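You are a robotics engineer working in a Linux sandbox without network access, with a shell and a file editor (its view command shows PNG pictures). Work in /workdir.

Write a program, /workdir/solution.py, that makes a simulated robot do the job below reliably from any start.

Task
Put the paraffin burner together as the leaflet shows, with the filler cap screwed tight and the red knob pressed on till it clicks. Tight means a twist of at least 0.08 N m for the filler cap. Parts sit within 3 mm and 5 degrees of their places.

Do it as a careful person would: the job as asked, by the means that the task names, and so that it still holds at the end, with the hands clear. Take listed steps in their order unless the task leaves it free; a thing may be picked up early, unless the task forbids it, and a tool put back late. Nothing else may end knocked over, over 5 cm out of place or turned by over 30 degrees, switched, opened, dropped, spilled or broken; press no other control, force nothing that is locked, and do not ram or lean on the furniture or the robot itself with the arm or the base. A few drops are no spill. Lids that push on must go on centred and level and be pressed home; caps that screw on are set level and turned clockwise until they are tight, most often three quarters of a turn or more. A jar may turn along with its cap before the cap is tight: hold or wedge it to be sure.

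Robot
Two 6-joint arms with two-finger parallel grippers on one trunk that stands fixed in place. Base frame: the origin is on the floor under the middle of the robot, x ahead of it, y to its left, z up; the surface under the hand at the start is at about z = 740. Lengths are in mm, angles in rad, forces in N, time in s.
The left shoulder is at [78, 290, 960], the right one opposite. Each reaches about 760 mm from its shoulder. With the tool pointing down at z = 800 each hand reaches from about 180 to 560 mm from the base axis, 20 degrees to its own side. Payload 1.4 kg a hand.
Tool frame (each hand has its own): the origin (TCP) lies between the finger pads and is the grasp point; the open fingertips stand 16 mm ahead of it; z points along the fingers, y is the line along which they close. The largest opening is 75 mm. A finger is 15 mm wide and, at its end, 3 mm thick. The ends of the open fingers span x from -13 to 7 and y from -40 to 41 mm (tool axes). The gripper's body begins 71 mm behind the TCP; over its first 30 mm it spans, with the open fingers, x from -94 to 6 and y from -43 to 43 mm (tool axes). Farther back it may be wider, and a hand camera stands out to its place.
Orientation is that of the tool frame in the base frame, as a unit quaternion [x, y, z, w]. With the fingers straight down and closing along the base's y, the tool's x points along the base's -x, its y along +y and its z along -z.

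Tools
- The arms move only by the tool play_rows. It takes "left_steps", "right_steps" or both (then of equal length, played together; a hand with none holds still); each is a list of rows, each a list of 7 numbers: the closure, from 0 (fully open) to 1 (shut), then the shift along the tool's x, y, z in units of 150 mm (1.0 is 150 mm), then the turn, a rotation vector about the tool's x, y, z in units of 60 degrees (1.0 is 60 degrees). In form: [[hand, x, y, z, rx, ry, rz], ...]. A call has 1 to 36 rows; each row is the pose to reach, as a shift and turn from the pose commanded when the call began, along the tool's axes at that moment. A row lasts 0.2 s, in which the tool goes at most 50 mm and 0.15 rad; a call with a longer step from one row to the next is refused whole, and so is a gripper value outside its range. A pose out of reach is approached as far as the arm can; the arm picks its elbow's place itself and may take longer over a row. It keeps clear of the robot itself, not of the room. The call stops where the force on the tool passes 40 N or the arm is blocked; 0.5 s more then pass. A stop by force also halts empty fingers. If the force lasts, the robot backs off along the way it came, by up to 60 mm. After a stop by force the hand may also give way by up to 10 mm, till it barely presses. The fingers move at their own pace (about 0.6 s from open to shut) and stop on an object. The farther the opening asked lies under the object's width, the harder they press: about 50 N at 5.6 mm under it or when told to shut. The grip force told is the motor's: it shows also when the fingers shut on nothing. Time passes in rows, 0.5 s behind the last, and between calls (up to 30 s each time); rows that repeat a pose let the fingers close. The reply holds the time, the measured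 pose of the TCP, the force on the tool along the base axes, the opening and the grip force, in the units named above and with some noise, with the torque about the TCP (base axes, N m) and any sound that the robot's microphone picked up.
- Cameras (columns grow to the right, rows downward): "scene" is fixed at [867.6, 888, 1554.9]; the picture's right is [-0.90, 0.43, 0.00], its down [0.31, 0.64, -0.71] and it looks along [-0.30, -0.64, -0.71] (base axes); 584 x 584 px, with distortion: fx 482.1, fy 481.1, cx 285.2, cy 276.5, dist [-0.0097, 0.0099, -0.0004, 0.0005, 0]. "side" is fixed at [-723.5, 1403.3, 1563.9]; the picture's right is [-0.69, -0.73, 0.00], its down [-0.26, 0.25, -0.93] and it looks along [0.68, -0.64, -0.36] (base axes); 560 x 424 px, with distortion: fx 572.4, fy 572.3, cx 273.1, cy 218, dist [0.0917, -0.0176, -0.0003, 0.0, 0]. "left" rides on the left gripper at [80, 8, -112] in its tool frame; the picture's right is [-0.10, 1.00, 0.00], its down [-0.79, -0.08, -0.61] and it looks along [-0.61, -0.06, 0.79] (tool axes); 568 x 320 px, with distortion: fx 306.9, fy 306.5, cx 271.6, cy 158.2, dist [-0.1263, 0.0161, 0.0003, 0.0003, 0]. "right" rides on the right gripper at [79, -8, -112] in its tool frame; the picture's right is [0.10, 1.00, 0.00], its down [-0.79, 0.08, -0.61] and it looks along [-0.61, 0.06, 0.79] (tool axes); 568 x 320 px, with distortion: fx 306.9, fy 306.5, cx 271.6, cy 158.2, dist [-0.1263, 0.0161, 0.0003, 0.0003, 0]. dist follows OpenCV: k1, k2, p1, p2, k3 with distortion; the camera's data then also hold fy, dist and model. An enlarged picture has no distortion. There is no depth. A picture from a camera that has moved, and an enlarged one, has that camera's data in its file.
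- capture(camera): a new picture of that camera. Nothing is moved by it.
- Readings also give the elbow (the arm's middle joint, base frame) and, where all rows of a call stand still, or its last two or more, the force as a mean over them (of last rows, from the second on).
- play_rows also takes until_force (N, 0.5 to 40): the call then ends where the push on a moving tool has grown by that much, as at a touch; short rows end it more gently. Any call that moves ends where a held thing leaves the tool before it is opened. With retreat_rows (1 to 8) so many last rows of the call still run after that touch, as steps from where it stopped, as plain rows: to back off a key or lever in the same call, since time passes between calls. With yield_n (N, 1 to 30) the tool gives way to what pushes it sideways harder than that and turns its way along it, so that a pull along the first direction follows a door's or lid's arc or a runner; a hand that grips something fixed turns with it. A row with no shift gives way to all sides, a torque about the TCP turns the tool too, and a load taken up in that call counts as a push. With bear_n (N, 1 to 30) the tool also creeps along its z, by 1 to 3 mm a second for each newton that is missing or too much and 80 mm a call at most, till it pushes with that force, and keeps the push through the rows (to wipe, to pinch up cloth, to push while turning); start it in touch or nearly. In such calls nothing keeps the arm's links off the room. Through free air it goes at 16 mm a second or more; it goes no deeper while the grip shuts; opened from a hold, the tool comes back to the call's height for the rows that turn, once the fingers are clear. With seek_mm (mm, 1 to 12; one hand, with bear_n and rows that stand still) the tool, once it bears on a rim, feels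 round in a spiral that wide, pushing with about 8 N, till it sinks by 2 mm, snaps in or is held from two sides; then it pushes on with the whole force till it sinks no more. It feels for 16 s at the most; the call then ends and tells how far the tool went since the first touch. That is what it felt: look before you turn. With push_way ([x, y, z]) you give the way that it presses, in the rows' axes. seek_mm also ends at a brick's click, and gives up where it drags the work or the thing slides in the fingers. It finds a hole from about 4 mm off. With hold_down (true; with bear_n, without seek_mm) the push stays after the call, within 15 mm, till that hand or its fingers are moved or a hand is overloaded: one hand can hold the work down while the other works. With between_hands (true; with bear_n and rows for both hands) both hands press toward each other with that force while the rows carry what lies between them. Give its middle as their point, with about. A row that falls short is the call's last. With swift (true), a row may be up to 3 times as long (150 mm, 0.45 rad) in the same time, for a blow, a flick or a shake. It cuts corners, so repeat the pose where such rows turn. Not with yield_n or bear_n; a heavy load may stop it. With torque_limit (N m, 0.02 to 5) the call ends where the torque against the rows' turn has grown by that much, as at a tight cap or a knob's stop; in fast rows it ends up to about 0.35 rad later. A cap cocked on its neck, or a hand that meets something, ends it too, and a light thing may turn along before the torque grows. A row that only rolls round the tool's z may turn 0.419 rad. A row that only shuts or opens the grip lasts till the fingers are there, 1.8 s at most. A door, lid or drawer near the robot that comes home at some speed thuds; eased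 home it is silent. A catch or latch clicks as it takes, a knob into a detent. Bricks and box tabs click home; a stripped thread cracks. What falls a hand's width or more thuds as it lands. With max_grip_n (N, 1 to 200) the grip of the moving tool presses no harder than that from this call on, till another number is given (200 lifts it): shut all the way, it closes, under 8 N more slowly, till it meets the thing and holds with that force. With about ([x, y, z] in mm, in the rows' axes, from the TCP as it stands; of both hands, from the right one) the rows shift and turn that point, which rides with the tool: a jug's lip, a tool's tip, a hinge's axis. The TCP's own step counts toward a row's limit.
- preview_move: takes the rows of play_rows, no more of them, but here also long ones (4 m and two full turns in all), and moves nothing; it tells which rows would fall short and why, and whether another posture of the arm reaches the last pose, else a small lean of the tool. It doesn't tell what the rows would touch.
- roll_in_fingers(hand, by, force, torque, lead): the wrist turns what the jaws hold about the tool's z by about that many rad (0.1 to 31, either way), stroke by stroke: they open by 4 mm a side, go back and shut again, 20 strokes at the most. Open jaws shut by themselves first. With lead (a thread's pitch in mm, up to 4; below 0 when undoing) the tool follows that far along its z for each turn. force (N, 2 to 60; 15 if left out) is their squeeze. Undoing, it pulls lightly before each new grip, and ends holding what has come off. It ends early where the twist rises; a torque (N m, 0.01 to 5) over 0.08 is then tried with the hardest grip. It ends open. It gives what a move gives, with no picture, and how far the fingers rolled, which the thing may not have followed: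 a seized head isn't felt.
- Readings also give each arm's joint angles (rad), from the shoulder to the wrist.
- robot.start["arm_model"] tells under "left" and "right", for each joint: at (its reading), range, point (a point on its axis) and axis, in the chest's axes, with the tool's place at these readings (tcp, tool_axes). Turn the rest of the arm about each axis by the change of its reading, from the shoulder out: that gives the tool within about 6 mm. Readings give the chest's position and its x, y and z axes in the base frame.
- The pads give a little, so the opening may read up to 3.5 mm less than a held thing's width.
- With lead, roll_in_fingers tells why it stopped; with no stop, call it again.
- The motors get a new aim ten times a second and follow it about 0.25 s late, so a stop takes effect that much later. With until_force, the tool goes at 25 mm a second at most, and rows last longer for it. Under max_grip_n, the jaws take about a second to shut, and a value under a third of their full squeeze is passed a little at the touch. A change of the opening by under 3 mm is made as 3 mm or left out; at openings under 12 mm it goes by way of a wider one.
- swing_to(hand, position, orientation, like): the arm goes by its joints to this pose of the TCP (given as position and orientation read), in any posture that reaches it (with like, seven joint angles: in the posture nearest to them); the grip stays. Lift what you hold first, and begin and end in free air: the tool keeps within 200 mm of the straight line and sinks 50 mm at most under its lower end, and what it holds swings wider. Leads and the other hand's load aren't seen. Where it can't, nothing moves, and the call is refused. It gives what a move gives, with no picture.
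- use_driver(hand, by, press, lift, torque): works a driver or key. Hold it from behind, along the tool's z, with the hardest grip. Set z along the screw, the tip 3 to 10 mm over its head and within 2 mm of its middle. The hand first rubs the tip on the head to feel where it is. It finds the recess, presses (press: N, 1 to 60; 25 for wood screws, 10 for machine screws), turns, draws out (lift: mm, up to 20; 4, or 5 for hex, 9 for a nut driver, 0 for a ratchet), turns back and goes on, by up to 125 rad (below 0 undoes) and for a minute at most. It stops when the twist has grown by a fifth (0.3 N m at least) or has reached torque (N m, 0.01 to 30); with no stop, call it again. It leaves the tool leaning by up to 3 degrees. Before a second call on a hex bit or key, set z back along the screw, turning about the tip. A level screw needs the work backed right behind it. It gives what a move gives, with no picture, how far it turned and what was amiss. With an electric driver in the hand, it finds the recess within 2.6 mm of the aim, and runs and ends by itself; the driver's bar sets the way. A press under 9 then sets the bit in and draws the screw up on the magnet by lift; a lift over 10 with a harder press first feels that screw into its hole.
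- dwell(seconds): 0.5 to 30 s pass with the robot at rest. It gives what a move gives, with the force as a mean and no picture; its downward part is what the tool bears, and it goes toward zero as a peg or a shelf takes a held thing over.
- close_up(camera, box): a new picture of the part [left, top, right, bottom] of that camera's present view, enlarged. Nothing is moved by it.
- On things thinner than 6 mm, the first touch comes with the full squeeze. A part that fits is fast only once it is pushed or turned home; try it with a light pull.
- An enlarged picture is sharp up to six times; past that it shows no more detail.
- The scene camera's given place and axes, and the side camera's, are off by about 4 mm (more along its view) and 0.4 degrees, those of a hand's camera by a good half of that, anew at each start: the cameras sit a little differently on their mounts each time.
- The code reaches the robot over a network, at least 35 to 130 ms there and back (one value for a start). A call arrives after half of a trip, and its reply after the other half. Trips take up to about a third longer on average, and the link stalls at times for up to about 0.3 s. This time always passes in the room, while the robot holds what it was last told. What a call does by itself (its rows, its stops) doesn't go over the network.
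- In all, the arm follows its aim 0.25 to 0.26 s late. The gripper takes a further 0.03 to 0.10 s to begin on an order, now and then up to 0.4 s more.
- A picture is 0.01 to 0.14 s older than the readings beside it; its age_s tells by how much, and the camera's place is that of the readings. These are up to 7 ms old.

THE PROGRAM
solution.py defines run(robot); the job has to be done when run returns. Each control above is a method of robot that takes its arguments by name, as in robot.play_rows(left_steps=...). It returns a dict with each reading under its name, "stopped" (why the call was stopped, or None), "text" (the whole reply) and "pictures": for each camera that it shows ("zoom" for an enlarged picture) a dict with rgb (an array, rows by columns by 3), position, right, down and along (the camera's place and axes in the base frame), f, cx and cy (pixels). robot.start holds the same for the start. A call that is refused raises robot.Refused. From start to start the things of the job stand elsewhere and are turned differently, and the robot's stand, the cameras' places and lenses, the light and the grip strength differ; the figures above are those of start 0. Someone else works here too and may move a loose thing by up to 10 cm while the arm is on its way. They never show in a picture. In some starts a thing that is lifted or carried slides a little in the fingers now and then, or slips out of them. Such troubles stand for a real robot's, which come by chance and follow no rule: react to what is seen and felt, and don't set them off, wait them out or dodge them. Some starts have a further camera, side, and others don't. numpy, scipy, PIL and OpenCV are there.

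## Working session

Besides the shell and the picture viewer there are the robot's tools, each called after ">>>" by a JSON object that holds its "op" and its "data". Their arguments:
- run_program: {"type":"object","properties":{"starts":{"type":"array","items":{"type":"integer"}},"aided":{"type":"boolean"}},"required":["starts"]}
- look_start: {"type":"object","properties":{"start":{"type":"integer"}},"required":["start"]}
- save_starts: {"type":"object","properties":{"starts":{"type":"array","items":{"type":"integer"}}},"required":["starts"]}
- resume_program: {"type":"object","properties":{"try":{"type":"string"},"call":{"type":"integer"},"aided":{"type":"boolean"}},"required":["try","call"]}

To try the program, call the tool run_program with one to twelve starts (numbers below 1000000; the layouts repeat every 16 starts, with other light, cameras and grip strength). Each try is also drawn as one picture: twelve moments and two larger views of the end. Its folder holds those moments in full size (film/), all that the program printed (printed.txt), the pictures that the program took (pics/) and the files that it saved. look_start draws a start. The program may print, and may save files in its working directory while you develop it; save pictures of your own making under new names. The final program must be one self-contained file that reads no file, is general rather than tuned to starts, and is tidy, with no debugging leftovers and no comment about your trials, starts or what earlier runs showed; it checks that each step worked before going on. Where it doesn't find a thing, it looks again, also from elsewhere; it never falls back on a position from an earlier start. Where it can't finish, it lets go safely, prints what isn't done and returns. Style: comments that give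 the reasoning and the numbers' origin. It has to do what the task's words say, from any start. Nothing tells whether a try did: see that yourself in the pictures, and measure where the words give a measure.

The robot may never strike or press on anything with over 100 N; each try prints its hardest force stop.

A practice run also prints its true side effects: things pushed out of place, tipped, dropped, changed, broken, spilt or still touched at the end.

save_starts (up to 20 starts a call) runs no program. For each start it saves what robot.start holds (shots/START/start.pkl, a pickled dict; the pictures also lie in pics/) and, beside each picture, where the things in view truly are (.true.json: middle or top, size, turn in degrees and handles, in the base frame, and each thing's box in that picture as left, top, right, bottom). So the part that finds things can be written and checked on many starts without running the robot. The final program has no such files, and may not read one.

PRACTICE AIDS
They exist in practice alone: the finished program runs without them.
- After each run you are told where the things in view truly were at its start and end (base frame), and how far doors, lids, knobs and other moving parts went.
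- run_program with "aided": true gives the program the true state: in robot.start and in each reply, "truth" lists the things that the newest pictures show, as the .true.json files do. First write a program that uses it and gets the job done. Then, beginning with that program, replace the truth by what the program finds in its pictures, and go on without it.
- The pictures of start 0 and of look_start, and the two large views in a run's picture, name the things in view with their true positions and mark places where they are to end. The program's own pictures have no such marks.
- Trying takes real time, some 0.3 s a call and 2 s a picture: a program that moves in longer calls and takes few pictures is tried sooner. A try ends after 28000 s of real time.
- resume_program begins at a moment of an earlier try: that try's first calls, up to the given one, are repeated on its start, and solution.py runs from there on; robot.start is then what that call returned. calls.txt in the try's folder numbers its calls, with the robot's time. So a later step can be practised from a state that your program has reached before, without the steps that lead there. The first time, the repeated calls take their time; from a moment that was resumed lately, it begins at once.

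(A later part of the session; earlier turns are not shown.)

```bash
cd /workdir && cat src/e_arm.py src/f_room.py
```

```text
# ---------------------------------------------------------------- the arms

# A finger's cross sections (z, far x, near x, thickness) in the tool's frame, as pictures of it show them.
FINGER = np.array([(16, -3, 5, 3), (0, -13, 6, 5), (-20, -27, 6, 13), (-45, -55, 6, 25), (-57, -70, 6, 27)])
OPEN = 75.0
STIFFNESS = np.array([80.0, 80, 80, 10, 10, 10])      # N m per rad: the joints' give against the force readings


def hand_hulls(width):
    """Corners of the convex pieces of fingers and body, in the tool's frame."""
    hulls = [[(x, side * (width / 2 + y), z) for z, x0, x1, t in FINGER[k:k + 2] for x in (x0, x1) for y in (0, t)]
             for side in (1, -1) for k in range(len(FINGER) - 1)]
    return np.array(hulls + [[(x, y, z) for x in (-94, 6) for y in (-66, 66) for z in (-56, -72)]], float)


def hand_balls(width):
    """Balls (x, y, z, radius) in the tool's frame that cover fingers, body, wrist and camera."""
    balls = []
    for z in (15, 8, 0, -9, -18, -27, -36, -45, -57):
        x0, x1, t = (np.interp(-z, -FINGER[:, 0], FINGER[:, k]) for k in (1, 2, 3))
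        for side in (1, -1):
            balls += [(x, side * (width / 2 + 1), z, 1) for x in np.linspace(x0 + 1, x1 - 1, int((x1 - x0) / 12) + 2)]
            balls += [(x, side * (width / 2 + y * t - 1), z, 1) for x, y in ((x1 - 1, 1), ((x0 + x1) / 2, 0.7))]
    span = max(43, width / 2 + 27) - 8
    balls += [(x, y, -65, 8) for x in np.linspace(-86, -2, 7) for y in np.linspace(-span, span, 7)]
    balls += [(x, y, -88, 14) for x in (-80, -44, -8) for y in (-29, 0, 29)]
    balls += [(-HAND_OFFSET, 0, z, 36) for z in (-110, -140, -170)]
    balls += [(x, 0, -124, 14) for x in (0, 22, 44, 66)] + [(88, y, -121, 19) for y in (-8, 8)]
    return np.array(balls, float)


def zoom_box(lens, camera, points, border):
    """The box, in a camera's own pixels, that holds the points; six times is the most that shows more detail."""
    p = apply(inv(camera), points)
    depth = np.maximum(p[:, 2:], 30)
    xy = np.clip(p[:, :2] / depth, -1.3, 1.3)
    r2 = (xy ** 2).sum(1, keepdims=True)
    uv = xy * (1 + lens["dist"][0] * r2 + lens["dist"][1] * r2 ** 2) * lens["f"] + [lens["cx"], lens["cy"]]
    size = np.array(lens["rgb"].shape[1::-1], float)
    low = np.clip((uv - border * lens["f"] / depth).min(0), 0, size)
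    high = np.clip((uv + border * lens["f"] / depth).max(0), 0, size)
    half = size / 2 * np.clip(((high - low) / size).max(), 1 / 6, 1)
    centre = np.clip((low + high) / 2, half, size - half)
    return np.r_[centre - half, centre + half].tolist()


class Arm:
    """One arm, addressed in calibrated poses of the TCP."""

    def __init__(self, robot, name, calibration):
        self.robot, self.name, self.calibration = robot, name, calibration
        self.chain = Chain(1 if name == "left" else -1)
        self.slots = slice(0, 12) if name == "left" else slice(12, 24)
        self.read(robot.start)
        self.lens = robot.start["pictures"][name]
        self.given_mount = inv(self.chain.tool(self.q)) @ View(self.lens).T
        self.command = self.chain.tool(self.q)    # rows count from the commanded pose, so it is kept track of
        self.in_step, self.stop = False, None
        self.opening = OPEN
        self.load, self.hold = None, np.eye(4)    # the thing in the fingers and its pose in the tool's frame

    def read(self, reply):
        # The position is given more finely than the joint angles are.
        q = np.delete(reply[self.name + "_joint angles"], 2)
        finer = self.chain.joints(pose(reply[self.name + "_position"], self.chain.tool(q)[:3, :3]))
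        self.q = q if finer is None or np.abs(finer - q).max() > 0.005 else finer
        self.width = reply[self.name + "_width"]
        self.force = np.array(reply[self.name + "_contact_force"])
        self.reply = reply

    @property
    def offsets(self):
        return self.calibration.x[self.slots][:6]

    @property
    def mount(self):
        return moved(self.given_mount, self.calibration.x[self.slots][6:])

    @property
    def T(self):
        return self.tool(self.q)

    @property
    def lag(self):
        return self.chain.joints(self.command) - self.q

    def tool(self, q):
        return self.chain.tool(q + self.offsets)

    def camera(self, q):
        return self.tool(q) @ self.mount

    def joints(self, T):
        """Joint readings at which the tool truly has the pose T."""
        q = self.chain.joints(T)
        if q is None:
            raise Trouble("the %s hand can't reach %s" % (self.name, T[:3, 3].round()))
        return q - self.offsets

    def margin(self, T):
        """Least distance (rad) to a joint's stop or to the stretched elbow; negative out of reach."""
        q = self.chain.joints(T)
        if q is None:
            return -1.0
        q = q - self.offsets
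        return min((q - LIMITS[:, 0]).min(), (LIMITS[:, 1] - q).min(), (min(q[2], q[2] + self.offsets[2]) - FOREARM_BEND) / 2)

    def bearing(self, point):
        return heading_of(point[:2] - self.chain.base[:2])

    def balls(self, qs, local):
        """For each posture, the balls that ride with the tool and those of forearm and wrist, in the base frame."""
        out = []
        for q in qs:
            T, (_, _, elbow, wrist, hand, _), _ = self.chain.frames(q + self.offsets)
            links = [elbow, (elbow + wrist) / 2, (elbow + 3 * wrist) / 4, wrist, hand]
            out.append(np.c_[np.vstack([apply(T, local[:, :3]), links]), np.r_[local[:, 3], 60, 60, 55, 50, 45]])
        return np.array(out)

    def body(self, width=None):
        """Balls round the hand and what it carries, in the tool's frame."""
        balls = hand_balls(self.width if width is None else width)
        return np.vstack([balls, self.load.balls(self.hold)]) if self.load else balls

    def bulk(self):
        """A few large balls round this arm, for the other one to keep clear of."""
        local = [(0, 0, 0, 45), (-15, 30, -45, 45), (-15, -30, -45, 45), (-60, 25, -70, 50), (-60, -25, -70, 50),
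                 (-44, 0, -140, 45), (25, 0, -122, 30), (85, 0, -121, 30)]
        if self.load:
            local.append((*apply(self.hold, self.load.middle), self.load.size))
        return self.balls([self.q], np.array(local, float))[0]

    def play(self, commands, **options):
        """Run through commanded poses; tells whether the last one was got to."""
        closure = float(np.clip(1 - self.opening / OPEN, 0, 1))
        for first in range(0, len(commands), 36):
            batch = commands[first:first + 36]
            rows = [[closure] + (twist_between(self.command, T) / np.repeat([150, np.pi / 3], 3)).tolist() for T in batch]
            self.read(self.robot.play_rows(**{self.name + "_steps": rows}, **options))
            self.command = batch[-1]
            self.stop = self.reply["stopped"] or ("out of reach" if "out of reach" in self.reply["text"] else None)
            if self.stop:
                self.command, self.in_step = self.chain.tool(self.q), False
                return False
        return True

    def steps(self, qs, stride, turn=0.12):
        """Straight lines through commanded postures, cut into rows of at most stride mm and turn rad."""
        rows, A = [], self.command
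        for B in map(self.chain.tool, qs):
            d, w = B[:3, 3] - A[:3, 3], rotvec(A[:3, :3].T @ B[:3, :3])
            n = int(max(np.linalg.norm(d) / stride, np.linalg.norm(w) / turn)) + 1
            rows += [pose(A[:3, 3] + d * k / n, A[:3, :3] @ rot(w * k / n)) for k in range(1, n + 1)]
            A = B
        return rows

    def go(self, *poses, stride=12.0, lag=0.0, **options):
        """Go through poses in straight lines; friction leaves the joints behind, which lag can make up for."""
        return self.play(self.steps([self.joints(T) + lag for T in poses], stride), **options)

    def shift(self, *moves, stride=6.0, **options):
        """Shift the command by each of these vectors in turn, so that the lag stays as it is."""
        T = self.tool(self.chain.joints(self.command))
        return self.go(*(pose(move) @ T for move in np.cumsum(moves, 0)), stride=stride, **options)

    def glide(self, T, last=12.0):
        """Go straight to T; the lag that shows on the way is made up for over the last mm."""
        way = self.T[:3, 3] - T[:3, 3]
        if np.linalg.norm(way) > last + 10:
            self.go(pose(unit(way) * last) @ T)
        return self.go(T, stride=6.0, lag=self.lag)

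    def settle(self, T, rise=12.0):
        """Bring the tool to T from above, making up for the lag that it has after such an approach.

        Each joint sticks within about 0.008 rad of its command, on the side that it came from. So every joint backs
        off by more than twice that and comes in the same way each time; the lag then repeats and can be cancelled.
        """
        goal = self.joints(T)
        aim = goal + self.lag
        down = goal - self.joints(pose(UP * rise) @ T)
        back = np.where(np.abs(down) > 0.003, np.sign(down), 1.0) * np.array([0.012, 0, 0, 0.012, 0.022, 0.022])
        return self.play(self.steps([aim - down * a - back * b for a, b in ((1, 0), (1.2, 1), (0.8, 0), (0, 0))], 6.0))

    def yielding(self, force):
        """How far the joints' commands must lie beyond them to press down with this force (N)."""
        T, points, axes = self.chain.frames(self.q)
        return -force * np.cross(axes, T[:3, 3] - points)[:, 2] / 1000 / STIFFNESS

    def sync(self):
        """Name the present pose outright, in free air: after a stop the robot's command isn't known."""
        if not self.in_step:
            T = self.chain.tool(self.q)
            self.read(self.robot.swing_to(hand=self.name, position=T[:3, 3].tolist(), like=np.insert(self.q, 2, 0).tolist(),
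                                          orientation=Rotation.from_matrix(T[:3, :3]).as_quat().tolist()))
            self.command, self.in_step = T, True

    def fingers(self, opening, **options):
        self.opening = opening
        self.play([self.command] * 3, **options)

    def picture(self, points=None, border=8.0):
        """A view in the calibrated frame, enlarged to these points and border mm around them."""
        if points is None:
            view = View(self.robot.capture(camera=self.name)["pictures"][self.name])
        else:
            box = zoom_box(self.lens, self.camera(self.q), points, border)
            view = View(self.robot.close_up(camera=self.name, box=box)["pictures"]["zoom"])
        q = self.chain.joints(view.T @ inv(self.given_mount))
        self.q = self.q if q is None else q
        view.T, view.arm, view.q = self.camera(self.q), self, self.q
        return view


# ---------------------------------------------------------------- the room

class Thing:
    """Something to keep clear of; T is its pose, None while it is not on the table or not found."""

    def __init__(self, name, shape):
        self.name, self.shape, self.T = name, shape, None

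    @property
    def corners(self):
        s = self.shape.solids
        half = s[:, 3:6] + s[:, 6:] * [1, 1, 0]
        low, high = (s[:, :3] - half).min(0), (s[:, :3] + half).max(0)
        return np.array([(x, y, z) for x in (low[0], high[0]) for y in (low[1], high[1]) for z in (low[2], high[2])])

    @property
    def middle(self):
        return self.corners.mean(0)

    @property
    def size(self):
        return np.linalg.norm(np.ptp(self.corners, axis=0)) / 2

    @property
    def height(self):
        return self.corners[-1, 2]

    def outline(self, T):
        """Points all over its edges."""
        return apply(T, self.shape.samples(np.array([1e3, 0, 1e3]), 15.0)[0])

    def balls(self, T):
        points = self.outline(T)
        return np.c_[points, np.full(len(points), 1.0)]


class Part(Thing):
    """A part of the burner.

    seat: where its foot belongs in the tank's frame; mouth: the height at which it first has to fit closely;
    grip: the point where it is pinched, the width there and the squeeze (N).
    """

    def __init__(self, name, shape, seat, mouth, grip, width, squeeze):
        super().__init__(name, shape)
        self.seat, self.mouth, self.grip = np.array(seat, float), mouth, np.array(grip, float)
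        self.width, self.squeeze = width, squeeze
        self.opening = min(width + 22, OPEN)


def pinch(point, heading, pitch, deep):
    """The tool's pose with point between the pads: near their tips, or where they are wider if deep."""
    R = tool_axes(heading, pitch)
    return pose(point - R @ ([-2.5, 0, 4.0] if deep else [0, 0, 10.5]), R)


def backed(T, distance):
    """T drawn back, halfway between up and along the fingers: straight up would be out of reach for far things."""
    return pose(distance * unit(UP - T[:3, 2])) @ T


def raised(T, height):
    return pose(UP * height) @ T


class Room:
    """What stands where, and ways through it."""
    CLEARANCE = 22.0      # on the way: the tool's lag and cut corners take up to half of it
    FRINGE = 110.0        # how far an arm may stick out of the ground that is known to be free of walls

    def __init__(self, arms, things):
        self.arms, self.things = arms, things
        self.floor = TABLE
        self.random = np.random.default_rng(0)
        self.ground = np.vstack([Thing("plate", PLATE).corners] + [arm.T[:3, 3] for arm in arms])[:, :2]
        self.claim([arm.chain.base + [250, 0, 0] for arm in arms])

    def claim(self, points):
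        """Where things stand there is no wall, nor between them and the robot."""
        hull = ConvexHull(np.vstack([self.ground, np.array(points)[:, :2]]))
        self.ground, self.fence = hull.points[hull.vertices], hull.equations

    def beyond(self, points):
        return (points[:, :2] @ self.fence[:, :2].T + self.fence[:, 2]).max(1)

    def other(self, arm):
        return self.arms[arm is self.arms[0]]

    def distances(self, points, radii, skip=()):
        """From balls to the unknown room, the table, the robot's plate and each thing: one row for each of these."""
        rows = [self.FRINGE - self.beyond(points), points[:, 2] - self.floor, PLATE.distance(points)]
        for thing in self.things:
            if thing.T is not None and thing not in skip:
                local = apply(inv(thing.T), points)
                rows.append(np.linalg.norm(local - thing.middle, axis=1) - thing.size)
                near = rows[-1] - radii < 40
                rows[-1][near] = thing.shape.distance(local[near])
        return np.array(rows) - radii

    def gaps(self, arm, qs, body, skip=(), alone=False):
        """Clearance of an arm from each obstacle (rows) in each posture (columns)."""
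        balls = arm.balls(qs, body)
        points, radii = balls[..., :3].reshape(-1, 3), balls[..., 3].ravel()
        rows = self.distances(points, radii, skip)
        if not alone:
            bulk = self.other(arm).bulk()
            rows = np.vstack([rows, (cdist(points, bulk[:, :3]) - bulk[:, 3]).min(1) - radii - 20])
        return rows.reshape(len(rows), len(qs), -1).min(2)

    def risk(self, arm, poses, body, skip=()):
        """A cost for poses that come near obstacles or the ends of the reach; infinite if they won't do."""
        margin = min(map(arm.margin, poses))
        if margin < 0.04:
            return np.inf
        gaps = self.gaps(arm, [arm.joints(T) for T in poses], body, skip, alone=True).min(1)
        if gaps.min() < 1.5:
            return np.inf
        return 6 * np.exp(-gaps / 5).sum() + 4 * np.exp(-margin / 0.07) + 4 * np.exp(-gaps[0] / 30)

    def in_sight(self, arm, eye, point, skip=()):
        """Whether nothing, the other arm included, stands between a camera and a point."""
        line = point + unit(eye - point) * np.arange(12, np.linalg.norm(eye - point), 5)[:, None]
        other = self.other(arm)
        balls = other.balls([other.q], hand_balls(other.width))[0]
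        return (self.distances(line, np.zeros(len(line)), skip)[2:].min() > 2
                and (cdist(line, balls[:, :3]) - balls[:, 3]).min() > 8)

    @staticmethod
    def between(a, b):
        """Postures from a to b, about 20 mm apart: no joint is more than 700 mm from the hand."""
        n = int(np.linalg.norm((b - a) * [600, 600, 500, 300, 220, 180]) / 20) + 1
        return a + (b - a) * np.linspace(0, 1, n + 1)[:, None]

    def route(self, arm, goal, body):
        """Postures along a short free way to the goal, through random ones where needed; None if there is none."""
        ends = [arm.T, goal]
        poses = ends + [raised(T, up) for T in ends for up in (30, 60, 110)] + [backed(T, d) for T in ends for d in (40, 90)]
        leans = [(wrap(heading_of(T[:, 1]) - np.pi / 2 - arm.bearing(T[:3, 3])), np.arctan2(-T[2, 0], -T[2, 2])) for T in ends]
        for u in self.random.uniform(-0.1, 1.1, 250):
            p = (1 - u) * ends[0][:3, 3] + u * goal[:3, 3] + self.random.normal([0, 0, 70], [70, 70, 60])
            swing, pitch = (1 - u) * np.array(leans[0]) + u * np.array(leans[1]) + self.random.normal(0, 0.2, 2)
            poses.append(pose(p, tool_axes(arm.bearing(p) + swing, pitch)))
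        qs = np.array([arm.q, arm.joints(goal)] + [arm.joints(T) for T in poses[2:] if arm.margin(T) > 0.06])
        gaps = self.gaps(arm, qs, body).min(0)
        keep = (gaps > self.CLEARANCE) | (np.arange(len(qs)) < 2)
        qs, gaps = qs[keep], gaps[keep]
        weighted = qs * [450, 450, 400, 250, 180, 120]
        cost, checked = cdist(weighted, weighted) + 25, set()
        for _ in range(300):
            before = dijkstra(cost, indices=0, return_predecessors=True)[1]
            if before[1] < 0:
                break
            path = [1]
            while path[0]:
                path.insert(0, before[path[0]])
            for i, j in zip(path, path[1:]):
                if (i, j) not in checked:
                    leg = self.between(qs[i], qs[j])
                    # Next to an end that is closer than the clearance, it is enough to be drawing away.
                    ramp = 3.0 * np.arange(len(leg)) - 1
                    need = np.minimum(np.minimum(gaps[i] + ramp, gaps[j] + ramp[::-1]), self.CLEARANCE)
                    if (self.gaps(arm, leg, body).min(0) < need).any():
                        cost[i, j] = cost[j, i] = np.inf
                        break
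                    checked.add((i, j))
            else:
                return [q for i, j in zip(path, path[1:]) for q in [*self.between(qs[i], qs[j])[1:], qs[j]]]
        return None
```

```bash
cd /workdir && cat src/g_eyes.py
```

```text
# ---------------------------------------------------------------- looking

def level(T):
    return pose(T[:3, 3], yawed(heading_of(T[:, 0])))


def spins(step, span=np.pi):
    return [pose(R=yawed(a)) for a in np.arange(-int(span / step), int(span / step) + 1) * step]


def make_parts():
    """The parts in the leaflet's order."""
    return [Part("knob", KNOB, (*SPINDLE, 61), 72.3, (0, 0, 11.5), 25.8, 40),
            Part("filler cap", CAP, (*NECK, 57), 69, (0, 0, 11), 31.6, 20),
            Part("wick", WICK, (0, 0, 55), 94, (0, 0, 30), 38, 20),
            Part("collar", COLLAR, (0, 0, 55), 99, (0, 0, 13), 59.6, 20),
            Part("narrow tube", NARROW, (0, 0, 94), 103, (0, 0, 48), 29.4, 20),
            Part("wide tube", WIDE, (0, 0, 83), 91, (0, 0, 62), 50.8, 20),
            Part("jacket", JACKET, (0, 0, 77), 163, (0, 0, 62), 59.6, 20),
            Part("spreader", SPREADER, (0, 0, 150), 160, (0, 0, 22), 14, 20),
            *[Part("leg", LEG, (*socket, 55), 79, (0, 0, 108), 12.8, 20) for socket in SOCKETS],
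            Part("pot stand", STAND, (0, 0, 182), 194, (48, 0, 15), 5.3, 60)]


class Lookout:
    """Both arms with what they know of the table: travelling and looking."""
    # Where each hand looks for things, as heading (outward) and distance from its base; the later laps only if need be.
    LAPS = [{"left": [(-0.6, 400), (0.1, 400), (0.8, 400)], "right": [(-0.65, 400), (-0.1, 400)]},
            {"left": [(1.5, 420), (1.6, 230), (0.7, 230), (-0.2, 230)], "right": [(-0.5, 240), (-0.1, 600), (-0.6, 640)]},
            {"left": [(-0.6, 650), (0.0, 650), (0.6, 620), (2.1, 330)], "right": [(0.1, 300), (-1.0, 450)]}]

    def __init__(self, robot):
        self.robot, self.calibration = robot, Calibration()
        self.arms = [Arm(robot, name, self.calibration) for name in ("left", "right")]
        self.tank, self.holder, self.parts = Thing("tank", TANK), Thing("leg holder", HOLDER), make_parts()
        self.room = Room(self.arms, [self.tank, self.holder] + self.parts)
        self.album = []       # wide views of the table

    def look(self, arm, points=None, border=8.0, bare=False):
        """A view from a hand, with both hands masked and all things known to hide what is behind them."""
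        view = arm.picture(points, border)
        for each in self.arms:
            for hull in hand_hulls(each.width):
                corners = apply(each.T, hull)
                depth = view.project(corners)[1]
                if depth.min() > 20:
                    view.mask(corners, (1.5 if each is arm else 3.0) * view.f[0] / depth.mean())
            if each.load:
                view.hiders[each.load] = each.T @ each.hold
        view.hiders.update({thing: thing.T for thing in self.room.things if thing.T is not None and not bare})
        return view

    def park(self, arm):
        """Out of the way, high in front of its own shoulder."""
        return self.travel(arm, pose(arm.chain.base + yawed(0.1) @ [235, 0, 65], tool_axes(0.1, 0.15)), polite=False)

    def travel(self, arm, goal, opening=None, polite=True):
        """Go to a pose by a free way; the other arm makes room if need be. False if there is no way."""
        if arm.margin(goal) < 0.01:
            return False
        other = self.room.other(arm)
        polite = polite and not other.load
        for last_try in (not polite, True):
            arm.sync()
            body = arm.body() if opening is None else np.vstack([arm.body(), arm.body(opening)])
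            free = self.room.gaps(arm, [arm.joints(goal)], body)[-1, 0] > (40 if polite else 10)
            way = self.room.route(arm, goal, body) if free else None
            if way:
                arm.opening = arm.opening if opening is None else opening
                if arm.play(arm.steps(way, 30.0)):
                    return True
                if arm.stop != "out of reach":
                    raise Trouble("the %s arm was stopped on its way: %s" % (arm.name, arm.stop))
            if last_try:
                return False
            self.park(other)

    def face(self, arm, point, swing, pitch, distance, skip=()):
        """Bring a hand's camera to see a point, as nearly as can be at this swing, pitch and distance."""
        choices = np.stack(np.meshgrid(np.arange(-6, 7) * 0.2, np.arange(-2, 8) * 0.15, np.arange(150, 700, 35)), -1).reshape(-1, 3)
        cost = np.linalg.norm((choices - [swing, pitch, distance]) / [0.5, 0.3, 90], axis=1)
        body, lens, tries = arm.body(), arm.mount[:3, 3], 0
        for s, p, d in choices[np.argsort(cost)]:
            R = tool_axes(arm.bearing(point) + s, p)
            # 24 degrees off the tool's axis is the middle of what the fingers leave free.
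            T = pose(point - R @ (lens + d * np.array([-np.sin(0.42), 0, np.cos(0.42)])), R)
            if (arm.margin(T) > 0.08 and self.room.gaps(arm, [arm.joints(T)], body).min() > 30
                    and self.room.in_sight(arm, apply(T, lens), point, skip)):
                tries += 1
                if self.travel(arm, T, None if arm.load else OPEN, polite=False):
                    return True
                if tries > 4:
                    break
        return False

    def face_table(self, arm, heading, distance):
        point = np.r_[arm.chain.base[:2] + distance * yawed(heading * arm.chain.side)[:2, 0], TABLE + 20]
        return self.face(arm, point, 0, 0.15, 450, self.room.things)

    def spot_tank(self, arm, centre, reach):
        """Seek the tank within reach mm of centre, with no trust in the calibration; a view of it and its fit there.

        Its creases are faint and the pot stand's rings look much like them, so its green outline is sought first.
        """
        heights = [pose(z * UP) for z in (-40, -20, 0, 20, 40)]
        found = sweep([self.look(arm, bare=True).green()], TANK_ROUGH, np.r_[centre[:2], TABLE], reach, 3.0, heights)
        for _, T in best_apart(found, 120, 2):
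            view = self.look(arm, apply(T, Thing("", TANK).corners), 25, bare=True)
            green, away = view.green(), T[:3, 3] - view.T[:3, 3]
            variants = [pose(s * away, rot(w)) for s in (-0.1, 0, 0.1) for w in lattice([0.09, 0.09, 0], 0.05)]
            T = locate([green], TANK_ROUGH, pose(T[:3, 3]), 24, spread(20, 4, 0.01), variants, 3.0, 4).T
            tilts = [pose(55 * UP, rot(w)) @ pose(-55 * UP) for w in lattice([0.05, 0.05, 0], 0.05)]
            fit = locate([view], self.tank.shape, T, 6, spread(20, 4, 10), [a @ b for a in tilts for b in spins(0.07)], 3.0, 4)
            note("spot tank", [view], [(TANK, fit.T)], fit.support, fit.count)
            if fit.support > 0.35 and fit.count > 150:
                return view, fit
        return None, None

    def sight_tank(self, arm):
        """Measure the tank from where a hand is, for the calibration; also where it has been moved to."""
        known, fit = self.tank.T is not None, None
        if known and self.calibration.knows(arm):
            view = self.look(arm, self.tank.outline(self.tank.T), 30)
            view.hiders.pop(self.tank)
            fit = locate([view], self.tank.shape, self.tank.T, 27, spread(30, 5, 10), spins(0.05, 0.06), 3.0)
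            note("cal", [view], [(TANK, fit.T)], fit.support, fit.count)
        if not (fit and fit.support > 0.35 and fit.count > 150):
            view, fit = self.spot_tank(arm, *((self.tank.T[:3, 3], 220) if known else (arm.T[:3, 3], 650)))
        if not (fit and self.calibration.update(arm, inv(view.T) @ fit.T, fit.cov)):
            return False
        self.tank.T = self.calibration.tank()
        DBG.setdefault('sightings', []).append((arm.name, arm.q, arm.given_mount, inv(view.T) @ fit.T, fit.cov))
        self.room.claim(self.tank.outline(self.tank.T))
        say("tank", self.calibration.x[24:])
        return True

    def calibrate(self):
        """Each hand sees the tank from several sides; that gives its joints' offsets."""
        self.room.floor = TABLE + 150     # over the legs, the tallest parts, for as long as nothing is known
        if not any(self.sight_tank(arm) for arm in self.arms):
            places = [(arm, place) for lap in self.LAPS for arm in self.arms for place in lap[arm.name]]
            if not any(self.face_table(arm, *place) and self.sight_tank(arm) for arm, place in places):
                raise Trouble("the tank is nowhere to be seen")
        for arm in self.arms:
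            for view in ((0, 0.3, 290), (0.8, 0.2, 290), (0, 0.75, 380), (-0.8, 0.2, 290), (0, -0.1, 260)):
                if self.face(arm, apply(self.tank.T, [0, 0, 60]), *view, [self.tank]) and self.sight_tank(arm):
                    self.album.append(self.look(arm))
            self.park(arm)
```

```bash
cd /workdir && cat exp/old_hands.py exp/e5.py exp/dbg.py exp/e6.py
```

```text
# ---------------------------------------------------------------- looking and handling

PITCHES = np.radians([-25, -12, 0, 10, 20, 28, 36, 44, 52, 60, 68])
SWINGS = np.radians([0, 15, -15, 30, -30, 45, -45, 60, -60, 80, -80])


def level(T):
    return pose(T[:3, 3], yawed(heading_of(T[:, 0])))


def make_parts():
    """The parts in the leaflet's order."""
    return [Part("knob", KNOB, (*SPINDLE, 61), 72.3, (0, 0, 11.5), 25.8, 40),
            Part("filler cap", CAP, (*NECK, 55), 69, (0, 0, 11), 31.6, 20),
            Part("wick", WICK, (0, 0, 55), 94, (0, 0, 30), 38, 20),
            Part("collar", COLLAR, (0, 0, 55), 99, (0, 0, 13), 59.6, 20),
            Part("narrow tube", NARROW, (0, 0, 94), 103, (0, 0, 48), 29.4, 20),
            Part("wide tube", WIDE, (0, 0, 83), 91, (0, 0, 62), 50.8, 20),
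            Part("jacket", JACKET, (0, 0, 77), 163, (0, 0, 62), 59.6, 20),
            Part("spreader", SPREADER, (0, 0, 150), 160, (0, 0, 22), 14, 20),
            *[Part("leg", LEG, (*socket, 55), 79, (0, 0, 108), 12.8, 20) for socket in SOCKETS],
            Part("pot stand", STAND, (0, 0, 182), 194, (48, 0, 15), 5.3, 60)]


class Hands:
    """Both arms with what they know of the table: travelling, looking, taking and setting down."""

    def __init__(self, robot):
        self.robot, self.calibration = robot, Calibration()
        self.arms = [Arm(robot, name, self.calibration) for name in ("left", "right")]
        self.room = Room(self.arms)
        self.tank, self.holder, self.parts = Thing("tank", TANK), Thing("leg holder", HOLDER), make_parts()
        self.room.things = [self.tank, self.holder] + self.parts

    def look(self, arm, points=None, border=8.0):
        """A view from a hand, with both hands masked and all things known to hide what is behind them."""
        view = arm.picture(points, border)
        for each in self.arms:
            for hull in hand_hulls(each.width):
                corners = apply(each.T, hull)
                depth = view.project(corners)[1]
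                if depth.min() > 20:
                    view.mask(corners, (1.5 if each is arm else 3.0) * view.f[0] / depth.mean())
            if each.load:
                view.hiders[each.load] = each.T @ each.hold
        view.hiders.update({thing: thing.T for thing in self.room.things if thing.T is not None})
        return view

    def park(self, arm):
        """Out of the way, high in front of its own shoulder."""
        self.travel(arm, pose(arm.chain.base + [230, 0, 50], tool_axes(0, 0.2)), polite=False)

    def travel(self, arm, goal, opening=None, polite=True):
        """Go to a pose by a free way; the other arm makes room if need be. False if there is no way."""
        arm.sync()
        body = arm.body() if opening is None else np.vstack([arm.body(), arm.body(opening)])
        other = self.room.other(arm)
        if polite and not other.load and self.room.gaps(arm, [arm.joints(goal)], body)[-1, 0] < 40:
            self.park(other)
        way = self.room.route(arm, goal, body)
        if way is None and polite and not other.load:
            self.park(other)
            way = self.room.route(arm, goal, body)
        if way is None:
            return False
        arm.opening = arm.opening if opening is None else opening
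        if not arm.play(arm.steps(way, 30.0)):
            raise Trouble("the %s arm was stopped on its way: %s" % (arm.name, arm.reply["stopped"]))
        return True

    def face(self, arm, point, swing, pitch, distance, skip=()):
        """Bring a hand's camera to see a point, as nearly as can be at this swing, pitch and distance."""
        choices = np.stack(np.meshgrid(np.arange(-6, 7) * 0.2, np.arange(-2, 8) * 0.15, np.arange(150, 620, 35)), -1).reshape(-1, 3)
        cost = np.linalg.norm((choices - [swing, pitch, distance]) / [0.5, 0.3, 90], axis=1)
        body, lens, tries = arm.body(), arm.mount[:3, 3], 0
        for s, p, d in choices[np.argsort(cost)]:
            R = tool_axes(arm.bearing(point) + s, p)
            # 24 degrees off the tool's axis is the middle of what the fingers leave free.
            T = pose(point - R @ (lens + d * np.array([-np.sin(0.42), 0, np.cos(0.42)])), R)
            if (arm.margin(T) > 0.08 and self.room.gaps(arm, [arm.joints(T)], body).min() > 30
                    and self.room.in_sight(arm, apply(T, lens), point, skip)):
                tries += 1
                if self.travel(arm, T, None if arm.load else OPEN, polite=False):
                    return True
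                if tries > 4:
                    break
        return False

    def calibrate(self):
        """Each hand sees the tank from several sides; that gives its joints' offsets."""
        for arm in self.arms:
            for swing, pitch in ((0, 0.3), (0.8, 0.2), (0, 0.7), (-0.8, 0.2), (0, 0.0)):
                if not self.face(arm, apply(self.tank.T, [0, 0, 60]), swing, pitch, 290, [self.tank]):
                    continue
                sure = np.sqrt(np.diag(self.calibration.P)[arm.slots][3:6].max()) < 0.012
                view = self.look(arm, self.tank.outline(self.tank.T), 25 if sure else 60)
                view.hiders.pop(self.tank)
                variants = [pose(R=yawed(a)) for a in (-0.06, 0, 0.06)]
                fit = locate([view], TANK, self.tank.T, [50, 50, 30], spread(30, 5, 10), variants, 3.0)
                note("cal", [view], [(TANK, fit.T)], fit.support)
                if fit.support > 0.3 and self.calibration.update(arm, inv(view.T) @ fit.T, fit.cov):
                    self.tank.T = self.calibration.tank()
            self.park(arm)

    def grips(self, arm, part, T, pitch, swings=SWINGS):
        """Poses of the part (T, turned as its symmetry allows) and of the tool that pinches it."""
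        if part.shape is STAND:
            turns = [T @ pose(R=yawed(np.radians(a))) for a in FINS]
            headings = [(P, heading_of(P[:, 0]) + flip) for P in turns for flip in (0, np.pi)]
        else:
            headings = [(pose(T[:3, 3], yawed(h)), h) for h in arm.bearing(T[:3, 3]) + swings]
        return [(P, pinch(apply(P, part.grip), h, pitch, part.grip[2] > 25)) for P, h in headings]

    def best_grip(self, arm, part, T, pitch, lift, opening):
        """The least risky way to hold a part that is at T, and to raise it by lift: cost, its pose, the tool's pose."""
        best, body = (np.inf, None, None), hand_balls(opening)
        saved, part.T = part.T, T
        for P, G in self.grips(arm, part, T, pitch):
            cost = 0.8 * wrap(heading_of(G[:, 1]) - np.pi / 2 - arm.bearing(G[:3, 3])) ** 2
            if cost < best[0]:
                cost += self.room.risk(arm, [G, raised(G, lift)] + [backed(G, d) for d in (12, 25, 40, 55)], body)
                best = min(best, (cost, P, G), key=lambda choice: choice[0])
        part.T = saved
        return best

    def measure(self, arm, part, reach, doubt):
        """Look for a part on the table within reach mm of where it was; its pose, or None."""
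        view = self.look(arm, part.outline(part.T), reach + 3)
        view.hiders.pop(part)
        spins = np.arange(-3, 4) * 0.003 * reach if part.shape is STAND else (0,)
        fit = locate([view], part.shape, part.T, [reach, reach, 1], spread([doubt, doubt, 1.0], 0.3, 5 if part.shape is STAND else 0.01),
                     [pose(R=yawed(a)) for a in spins])
        note("see " + part.name, [view], [(part.shape, fit.T)], fit.support, fit.T[:3, 3] - part.T[:3, 3])
        return level(fit.T) if fit.support > 0.25 and fit.count > 30 else None

    def take(self, arm, part, pitch):
        """Pick a standing part up; False if it is not where it was."""
        lift = 45 if part.shape is LEG else 25
        self.face(arm, apply(part.T, part.grip), 0, 0.1, 170 + part.size, [part])
        seen = self.measure(arm, part, 16, 10)
        if seen is None:
            return False
        cost, part.T, G = self.best_grip(arm, part, seen, pitch, lift, part.opening)
        if not self.travel(arm, backed(G, 55), part.opening):
            raise Trouble("there is no way to the " + part.name)
        seen = self.measure(arm, part, 4, 1.5)
        if seen is None:
            return False
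        G, part.T = seen @ inv(part.T) @ G, seen
        arm.glide(G)
        say("grasp miss", twist_between(G, arm.T) * [1, 1, 1, 57, 57, 57])
        arm.fingers(0, max_grip_n=part.squeeze)
        say("width", arm.width, arm.reply[arm.name + "_grasp_force"], twist_between(G, arm.T) * [1, 1, 1, 57, 57, 57])
        # The pads centre the part and stand it square to themselves.
        hold = inv(arm.T) @ part.T
        point = apply(hold, part.grip) * [1, 0, 1]
        R = rot(np.cross(hold[:3, 1], [0, np.sign(hold[1, 1]), 0])) @ hold[:3, :3]
        arm.load, arm.hold, part.T = part, pose(point - R @ part.grip, R), None
        arm.go(raised(arm.T, lift))
        return True


class Job(Hands):
    def sight(self, arm, part, reach):
        other = self.room.other(arm)
        P = arm.T @ arm.hold
        r = part.corners[-1, 0]
        below = apply(self.tank.T, [(*(part.seat[:2] + around(r + 6, a)), z) for a in (0, 90, 180, 270) for z in (part.mouth, part.mouth - 25)])
        points = np.vstack([part.outline(P), below])
        views = [self.look(a, points, reach + 4) for a in (arm, other)]
        pivot = np.r_[part.seat[:2], part.mouth]
        info = []
        for view in views:
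            view.hiders.pop(self.tank)
            fit = locate([view], self.tank.shape, self.tank.T, reach, spread(2.0, 0.3, 0.5, pivot))
            fix = self.tank.T @ inv(fit.T)
            info += [fit.support, fit.count, apply(fit.T, pivot) - apply(self.tank.T, pivot)]
            view.T = fix @ view.T
            view.hiders.pop(part)
            view.hiders[self.tank] = self.tank.T
        tool = views[0].T @ inv(arm.mount)
        fit = locate(views, part.shape, tool @ arm.hold, [reach, 2, reach], spread([3, 1.5, 3], [0.7, 3], 1.0 if part.shape is STAND else 0.01, part.grip))
        was, arm.hold = arm.hold, inv(tool) @ fit.T
        rel = inv(self.tank.T) @ fit.T
        for view in views: view.hiders[part] = fit.T
        note('sight ' + part.name, views, [(self.tank.shape, self.tank.T), (part.shape, fit.T)], *info, '| part', fit.support, fit.count, 'dhold', twist_between(was, arm.hold) * [1, 1, 1, 57, 57, 57])
        say('    off', rel[:3, 3] - pivot, 'tilt', np.degrees(rel[:2, 2]), 'sd', np.sqrt(np.diag(fit.cov)) * [1, 1, 1, 57, 57, 57] if fit.count else None)
        return fit.T

    def seat_pose(self, part):
        return self.tank.T @ pose(part.seat)

    def over(self, part):
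        solids = self.tank.shape.solids
        near = np.linalg.norm(solids[:, :2] - part.seat[:2], axis=1) - solids[:, 6] < part.corners[-1, 0] + 5
        return (solids[near, 2] + solids[near, 5]).max() + 20 - part.seat[2]

    def choose(self, arm, part):
        costs = []
        for pitch in PITCHES:
            a = self.best_grip(arm, part, part.T, pitch, 45 if part.shape is LEG else 25, part.opening)[0]
            b = self.best_grip(arm, part, self.seat_pose(part), pitch, self.over(part), min(part.width + 12, OPEN))[0] if a < np.inf else np.inf
            costs.append(a + b + 2 * (pitch - 0.15) ** 2)
        say(part.name, 'costs', np.array(costs))
        return min(costs), PITCHES[np.argmin(costs)]

    def mount(self, arm, part, pitch):
        other = self.room.other(arm)
        cost, S, G = self.best_grip(arm, part, self.seat_pose(part), pitch, self.over(part), min(part.width + 12, OPEN))
        if not self.travel(arm, raised(S, self.over(part)) @ inv(arm.hold)):
            raise Trouble('no way')
        mouth = apply(self.tank.T, [*part.seat[:2], part.mouth + 4])
        want = wrap(heading_of(G[:, 1]) - np.pi / 2 - other.chain.side * np.pi / 2 - other.bearing(mouth))
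        say('observer', want, self.face(other, mouth, np.clip(want, -.6, .6), 0.5, 210))
        P = self.sight(arm, part, 9)
        depth = part.mouth - part.seat[2]
        H = raised(S, depth + 4)
        arm.glide(H @ inv(P) @ arm.T)
        for k in range(2):
            P = self.sight(arm, part, 4)
            if part.shape is not STAND:
                H = pose(H[:3, 3], level(P)[:3, :3])
            miss = twist_between(H, P)
            frame = inv(self.tank.T) @ P @ inv(arm.T @ arm.hold)
            if np.hypot(*miss[:2]) < 1.0 and np.linalg.norm(miss[3:]) < 0.02:
                break
            arm.settle(H @ inv(P) @ arm.T)
        def where(tag):
            rel = frame @ arm.T @ arm.hold
            say('   ', tag, rel[:3, 3] - [*part.seat[:2], 0], 'tilt', np.degrees(rel[:2, 2]), 'F', arm.force, 'M', arm.reply['left_moment'], 'dq', arm.lag * 1000, 'w', arm.width)
            return rel[2, 3]
        z = where('hover')
        arm.shift(-UP * (z - part.mouth + min(depth, 8) + 4), stride=2.5)
        z = where('first')
        if z > part.mouth - 3:
            T = arm.tool(arm.chain.joints(arm.command))
            for r in (2, 3.5):
                arm.go(*[pose([*around(r, a), 0]) @ T for a in np.arange(0, 720, 45)], T)
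                z = where('wiggle')
                if z < part.mouth - 3: break
        arm.shift(-UP * (z - part.seat[2] + 4), stride=4)
        z = where('second')
        T = arm.tool(arm.q)
        for f in (6, 12, 18, 24, 30) if part.shape is KNOB else (5, 10):
            arm.go(T, lag=arm.yielding(f), stride=6)
            z = where('press %d' % f)
        arm.go(T, lag=arm.yielding(3))
        where('eased')
        self.sight(arm, part, 4)
        if part.shape is CAP:
            centre = apply(arm.T @ arm.hold, part.grip)
            b = arm.bearing(centre)
            ok = [h for h in np.radians(np.arange(-100, 101, 10)) if self.room.risk(arm, [pinch(centre, b + h, pitch, False)], hand_balls(42)) < 30]
            say('swings', np.degrees(ok))
            hi, lo = max(ok), min(ok)
            h = wrap(heading_of(arm.T[:, 1]) - np.pi / 2 - b)
            for stroke in range(8):
                for a in np.array_split(np.arange(h - 0.1, lo, -0.1), 3):
                    if not len(a): continue
                    done = arm.go(*[pinch(centre, b + x, pitch, False) for x in a], lag=arm.yielding(4), torque_limit=0.25)
                    say('stroke', stroke, np.degrees(a[-1]), 'h', np.degrees(wrap(heading_of(arm.T[:, 1]) - np.pi / 2 - b)), 'z', apply(arm.T @ arm.hold, part.grip) - centre, 'M', arm.reply['left_moment'], 'F', arm.force, 'dq', arm.lag * 1000)
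                    if not done: break
                say([(t['centre'], t['foot_top_z'], t['tilt'], t['yaw']) for t in truth_now(self.robot) if t['name'] in (NAMES[part.name], NAMES['tank'])])
                if not done: break
                arm.go(arm.T)
                arm.fingers(42)
                arm.go(*[pinch(centre, b + x, pitch, False) for x in np.arange(lo, hi, 0.15)], pinch(centre, b + hi, pitch, False))
                h = hi
                arm.fingers(0)
        arm.go(arm.T)
        arm.fingers(min(part.width + 12, OPEN))
        arm.load = None
        arm.go(backed(arm.T, 55))
        views = [self.look(a, part.outline(S), 20) for a in (arm, other)]
        for view in views:
            view.hiders.pop(self.tank)
            fit = locate([view], self.tank.shape + part.shape.at(*part.seat), self.tank.T, 5, spread(2.0, 0.3, 0.5, part.seat))
            view.T = self.tank.T @ inv(fit.T) @ view.T
            view.hiders[self.tank] = self.tank.T
        fit = locate(views, part.shape, S, [3, 3, 20], spread([2, 2, 8], 2, 0.01))
        rel = inv(self.tank.T) @ fit.T
        note('after ' + part.name, views, [(self.tank.shape, self.tank.T), (part.shape, fit.T)], fit.support, rel[:3, 3] - [*part.seat[:2], 0], np.degrees(rel[:2, 2]))
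        say([(t['centre'], t['foot_top_z'], t['tilt']) for t in truth_now(self.robot) if t['name'] in (NAMES[part.name], NAMES['tank'])])
        self.tank.shape = self.tank.shape + part.shape.at(*part.seat)


def run(robot):
    job = Job(robot)
    from_truth(job, robot.start['truth'])
    job.room.floor = 890
    job.calibrate()
    job.room.floor = job.calibration.table
    say('cal', np.degrees(job.arms[0].offsets), np.degrees(job.arms[1].offsets), job.calibration.x[6:9], job.calibration.x[18:21], job.calibration.x[24:])
    tank = job.tank.T
    from_truth(job, truth_now(robot))
    say('true tank', job.tank.T[:3, 3], heading_of(job.tank.T[:, 0]))
    job.tank.T = tank
    arm = job.arms[0]
    shown = set()
    for part in job.parts:
        cost, pitch = job.choose(arm, part)
        if cost == np.inf:
            continue
        if part.shape is not STAND:
            for sw, p, d in ((0.5, 0.5, 170), (-0.5, 0.9, 170)):
                if job.face(arm, apply(part.T, part.middle), sw, p, d, [part]): job.measure(arm, part, 10, 10)
        if job.take(arm, part, pitch):
            if part.name not in shown:
                shown.add(part.name)
                other = job.arms[1]
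                for p in (pitch + 0.5, 1.45):
                    if job.travel(arm, pose([430, 100, 1020], tool_axes(-1.0, p))) and job.face(other, apply(arm.T @ arm.hold, [0, 0, 5]), 0.4, 0.9, 170):
                        P = arm.T @ arm.hold
                        view = job.look(other, part.outline(P)[:None] if part.shape is not LEG else apply(P, [[0, 0, 0], [0, 0, 20]]), 10)
                        view.hiders.pop(part)
                        fit = locate([view], part.shape, P, 6, spread(3, 2, 1))
                        note('under ' + part.name, [view], [(part.shape, fit.T)], fit.support)
            job.mount(arm, part, pitch)


# ---- dev only
import pickle, time
np.set_printoptions(precision=2, suppress=True, linewidth=200)
LOG = open('log.txt', 'w')
DBG = dict(n=0, t0=time.time(), robot=None, notes=[])
def say(*a):
    print('[%5.0f|%4.0f]' % (DBG.get('time', 0), time.time() - DBG['t0']), *[np.round(x, 2) if isinstance(x, (float, np.floating)) else x for x in a], flush=True, file=LOG)
def note(tag, views, items, *rest):
    DBG['n'] += 1
    say('#%d' % DBG['n'], tag, *rest)
    ims = []
    for view in views:
        im = (255 * (view.rgb[:, :, ::-1] / 255.) ** .7).astype(np.uint8)
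        im[view.free == 0] = im[view.free == 0] // 2 + np.array([40, 0, 0], np.uint8)
        im = cv2.resize(im, None, fx=1.5, fy=1.5, interpolation=cv2.INTER_CUBIC)
        saved = view.hiders
        for k, (shape, T) in enumerate(items):
            view.hiders = {t: P for t, P in saved.items() if t.shape is not shape}
            for u, v in (view.edges(shape, T, 2.0)[1] + .5) * 1.5 - .5:
                cv2.circle(im, (int(round(u * 4)), int(round(v * 4))), 3, [(255, 0, 255), (0, 255, 255), (255, 255, 0)][k % 3], -1, cv2.LINE_AA, 2)
        view.hiders = saved
        ims.append(im[::-1, ::-1] if im.shape[0] < im.shape[1] else im)
    im = np.ascontiguousarray(np.hstack(ims))
    cv2.putText(im, '%d %s' % (DBG['n'], tag), (5, 20), 0, .6, (0, 0, 255), 2)
    cv2.imwrite('n%03d.jpg' % DBG['n'], im, [cv2.IMWRITE_JPEG_QUALITY, 88])
    rec = dict(tag=tag, items=[(vars(s), T) for s, T in items], rest=rest,
               views=[dict(T=v.T, q=getattr(v, 'q', None), arm=getattr(getattr(v, 'arm', None), 'name', None), f=v.f, c=v.c, rgb=cv2.imencode('.png', v.rgb)[1], free=cv2.imencode('.png', v.free)[1], hiders=[(t.name, vars(t.shape), P) for t, P in v.hiders.items()]) for v in views])
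    pickle.dump(rec, open('n%03d.pkl' % DBG['n'], 'wb'))
_read = Arm.read
def _logged(self, reply):
    _read(self, reply)
    DBG['time'] = reply['time']
    if 'truth' in reply: DBG['truth'] = reply['truth']
    extra = [l for l in reply['text'].split('\n') if l and not l.startswith(('left_', 'right_', 'time', 'chest', 'left joints', 'right joints'))]
    if extra and reply['time'] > 0: say('  REPLY', self.name, extra)
Arm.read = _logged
NAMES = {'knob': 'wick knob', 'filler cap': 'filler cap', 'wick': 'burner wick', 'collar': 'burner collar', 'narrow tube': 'narrow flame tube', 'wide tube': 'wide flame tube', 'jacket': 'burner jacket', 'spreader': 'flame spreader', 'leg': 'burner leg', 'pot stand': 'pot stand', 'tank': 'paraffin burner tank', 'leg holder': 'leg holder'}
def tpose(t): return pose([t["centre"][0], t["centre"][1], t["foot_top_z"][0]], yawed(np.radians(t["yaw"] + (30 if "tank" in t["name"] or "stand" in t["name"] else 0))))
def from_truth(job, truth):
    left = list(truth)
    for thing in job.room.things:
        for t in left:
            if t['name'] == NAMES.get(thing.name):
                thing.T = tpose(t); left.remove(t); break
def truth_now(robot):
    r = robot.capture(camera='scene')
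    return r.get('truth', [])


def probe(job, robot):
    rng = np.random.default_rng(int(job.calibration.x[24] * 100)); out = []
    for k in range(260):
        arm = job.arms[k % 2]; other = job.arms[1 - k % 2]
        while True:
            h = rng.uniform(-1.6, 0.6) * arm.chain.side
            p = np.r_[arm.chain.base[:2] + rng.uniform(120, 560) * yawed(h)[:2, 0], rng.uniform(780, 1100)]
            T = pose(p, tool_axes(h + rng.normal(0, 0.6), rng.uniform(-0.4, 1.1)))
            if arm.margin(T) > 0.03 and np.linalg.norm(rotvec(arm.command[:3, :3].T @ T[:3, :3])) < 2: break
        rows = arm.steps([arm.joints(T)], 30.0)
        if len(rows) > 36: continue
        r = robot.preview_move(**{arm.name + '_steps': [[0] + (twist_between(arm.command, P) / np.repeat([150, np.pi / 3], 3)).tolist() for P in rows]})
        out.append((arm.name, rows, other.chain.joints(other.command), r['text']))
    return out


def run(robot):
    job = Lookout(robot)
    job.calibrate()
    say('cal', np.degrees(job.arms[0].offsets), np.degrees(job.arms[1].offsets), job.calibration.x[24:])
    for lap in job.LAPS[:2]:
        for arm in job.arms:
            for s in lap[arm.name]:
                ok = job.face_table(arm, *s)
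                say(arm.name, s, ok)
                if ok: job.album.append(job.look(arm))
            job.park(arm)
    for view in job.album:
        view.T = view.arm.camera(view.q)
        note('album', [view], [(TANK, job.tank.T)])
    rec = dict(truth=truth_now(robot), start=robot.start['truth'], x=job.calibration.x, sightings=DBG['sightings'], mounts=[a.given_mount for a in job.arms])
    pickle.dump(rec, open('truth.pkl', 'wb'))
    if rec['start'][0]['centre'][0] > 540:
        pickle.dump(probe(job, robot), open('probe.pkl', 'wb'))
```

```bash
cd /workdir; cat exp/calfit4.py; cat show.py; nproc; free -g
```

```text
src=open('exp/calfit.py').read(); exec(src[:src.index('def run(')])
from scipy.optimize import minimize
from scipy.linalg import block_diag
import os
def jac(ch,q,cam,P):
    T,p,a=ch.frames(q); R=P[:3,:3].T
    Jq=np.vstack([R@np.cross(a,P[:3,3]-p).T,R@a.T])
    Rc=R@cam[:3,:3]; d=R@(P[:3,3]-cam[:3,3])
    Jc=np.block([[Rc,np.cross(Rc.T,d).T],[np.zeros((3,3)),Rc]])
    L=np.array([unit(p[2]-p[1]),unit(p[3]-p[2]),unit(p[4]-p[3]),T[:3,2]]).T
    return Jq,Jc,np.vstack([R@L,np.zeros((3,4))])
sets=[]
for s in D:
  for name in ('left','right'):
    O=[o for o in D[s][1] if o[0]==name]
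    if len(O)<3: continue
    y=np.zeros(6); ch=CH[name]
    for it in range(3):
        F={}; r=[]
        for n,q,gm,seen,cov in O:
            cam=ch.tool(q+y)@gm; P=cam@seen; k=round(twist_between(D[s][0],P)[5]/2.094); P=P@pose(R=yawed(-k*2*np.pi/3))
            Jq,Jc,JL=jac(ch,q+y,cam,P); r.append(twist_between(P,D[s][0])+Jq@y); tau=gravity(ch,q)
            B=np.vstack([P[:3,:3].T,np.zeros((3,3))])
            for key,v in dict(off123=Jq[:,:3],off456=Jq[:,3:],slope123=(Jq*(q-[0,.4,1.3,.8,1.57,0]))[:,:3],slope456=(Jq*(q-[0,.4,1.3,.8,1.57,0]))[:,3:],
                 harm123=np.c_[(Jq*np.sin(q))[:,:3],(Jq*np.cos(q))[:,:3]],harm456=np.c_[(Jq*np.sin(q))[:,3:],(Jq*np.cos(q))[:,3:]],
                 two123=np.c_[(Jq*np.sin(2*q))[:,:3],(Jq*np.cos(2*q))[:,:3]],two456=np.c_[(Jq*np.sin(2*q))[:,3:],(Jq*np.cos(2*q))[:,3:]],
                 sag=Jq*tau*[0,.1,.2,1,1,1],links=JL,base=B,camt=Jc[:,:3],camr=Jc[:,3:],truth=np.eye(6)[:,[0,1,5]]*[.4,.4,.006],
                 _p1=Jq[:,:1],_p23=Jq[:,1:3],_p4=Jq[:,3:4],_p5=Jq[:,4:5],_p6=Jq[:,5:],_cov=np.linalg.cholesky(cov),_t=np.eye(6)[:,:3],_r=np.eye(6)[:,3:]).items(): F.setdefault(key,[]).append(v)
        r=np.concatenate(r); A=np.c_[np.vstack(F['off123']),np.vstack(F['off456'])]; W=np.tile([1,1,1,300,300,300],len(O))
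        y=np.linalg.solve((A*W[:,None]).T@(A*W[:,None])+np.eye(6)*3e3,(A*W[:,None]).T@(r*W))
    K={k:(block_diag(*[m@m.T for m in v]) if k[0]=='_' else np.vstack(v)@np.vstack(v).T) for k,v in F.items()}
    sets.append((r,K,s,name))
d=np.pi/180
init=dict(off123=d,off456=2*d,slope123=.5*d,slope456=.5*d,harm123=.5*d,harm456=.5*d,two123=.2*d,two456=.2*d,sag=.3*d,links=1,base=1,camt=2,camr=.2*d,_p1=.2*d,_p23=.1*d,_p4=.1*d,_p5=.1*d,_p6=.1*d,_cov=1,_t=.3,_r=.05*d)
def fit(keys):
    def f(z):
        c=0; g=np.zeros(len(z)); v=np.exp(2*z)
        for r,K,_,_ in sets:
            S=K['truth']+sum(vi*K[k] for vi,k in zip(v,keys)); Si=np.linalg.inv(S); a=Si@r
            c+=r@a+np.linalg.slogdet(S)[1]; M=Si-np.outer(a,a); g+=[2*vi*(M*K[k]).sum() for vi,k in zip(v,keys)]
        return c,g
    o=minimize(f,np.log([init[k] for k in keys]),jac=True,method='L-BFGS-B')
    print('%.0f'%o.fun,{k:round(float(np.exp(z)/(1 if k in('links','base','camt','_cov','_t') else d)),2) for k,z in zip(keys,o.x)})
b=['off123','off456','camt','camr','_p1','_p23','_p4','_p5','_p6','_cov','_t','_r']
for e in ([],['slope123','slope456'],['harm123','harm456'],['two123','two456'],['sag'],['links','base']): fit(b+e)
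fit(list(init))
import sys,cv2,numpy as np
run=sys.argv[1]; n=int(sys.argv[2]); ims=[]
for k in sys.argv[3:]:
    im=cv2.imread(f'/workdir/runs/{run}/n{int(k):03d}.jpg')
    ims.append(im)
h=max(i.shape[0] for i in ims); w=max(i.shape[1] for i in ims)
ims=[np.pad(i,((0,h-i.shape[0]),(0,w-i.shape[1]),(0,0))) for i in ims]
while len(ims)%n: ims.append(ims[0]*0)
cv2.imwrite('/workdir/v/a.png',np.vstack([np.hstack(ims[i:i+n]) for i in range(0,len(ims),n)]))
2
               total        used        free      shared  buff/cache   available
Mem:               3           0           3           0           0           3
Swap:              0           0           0
```

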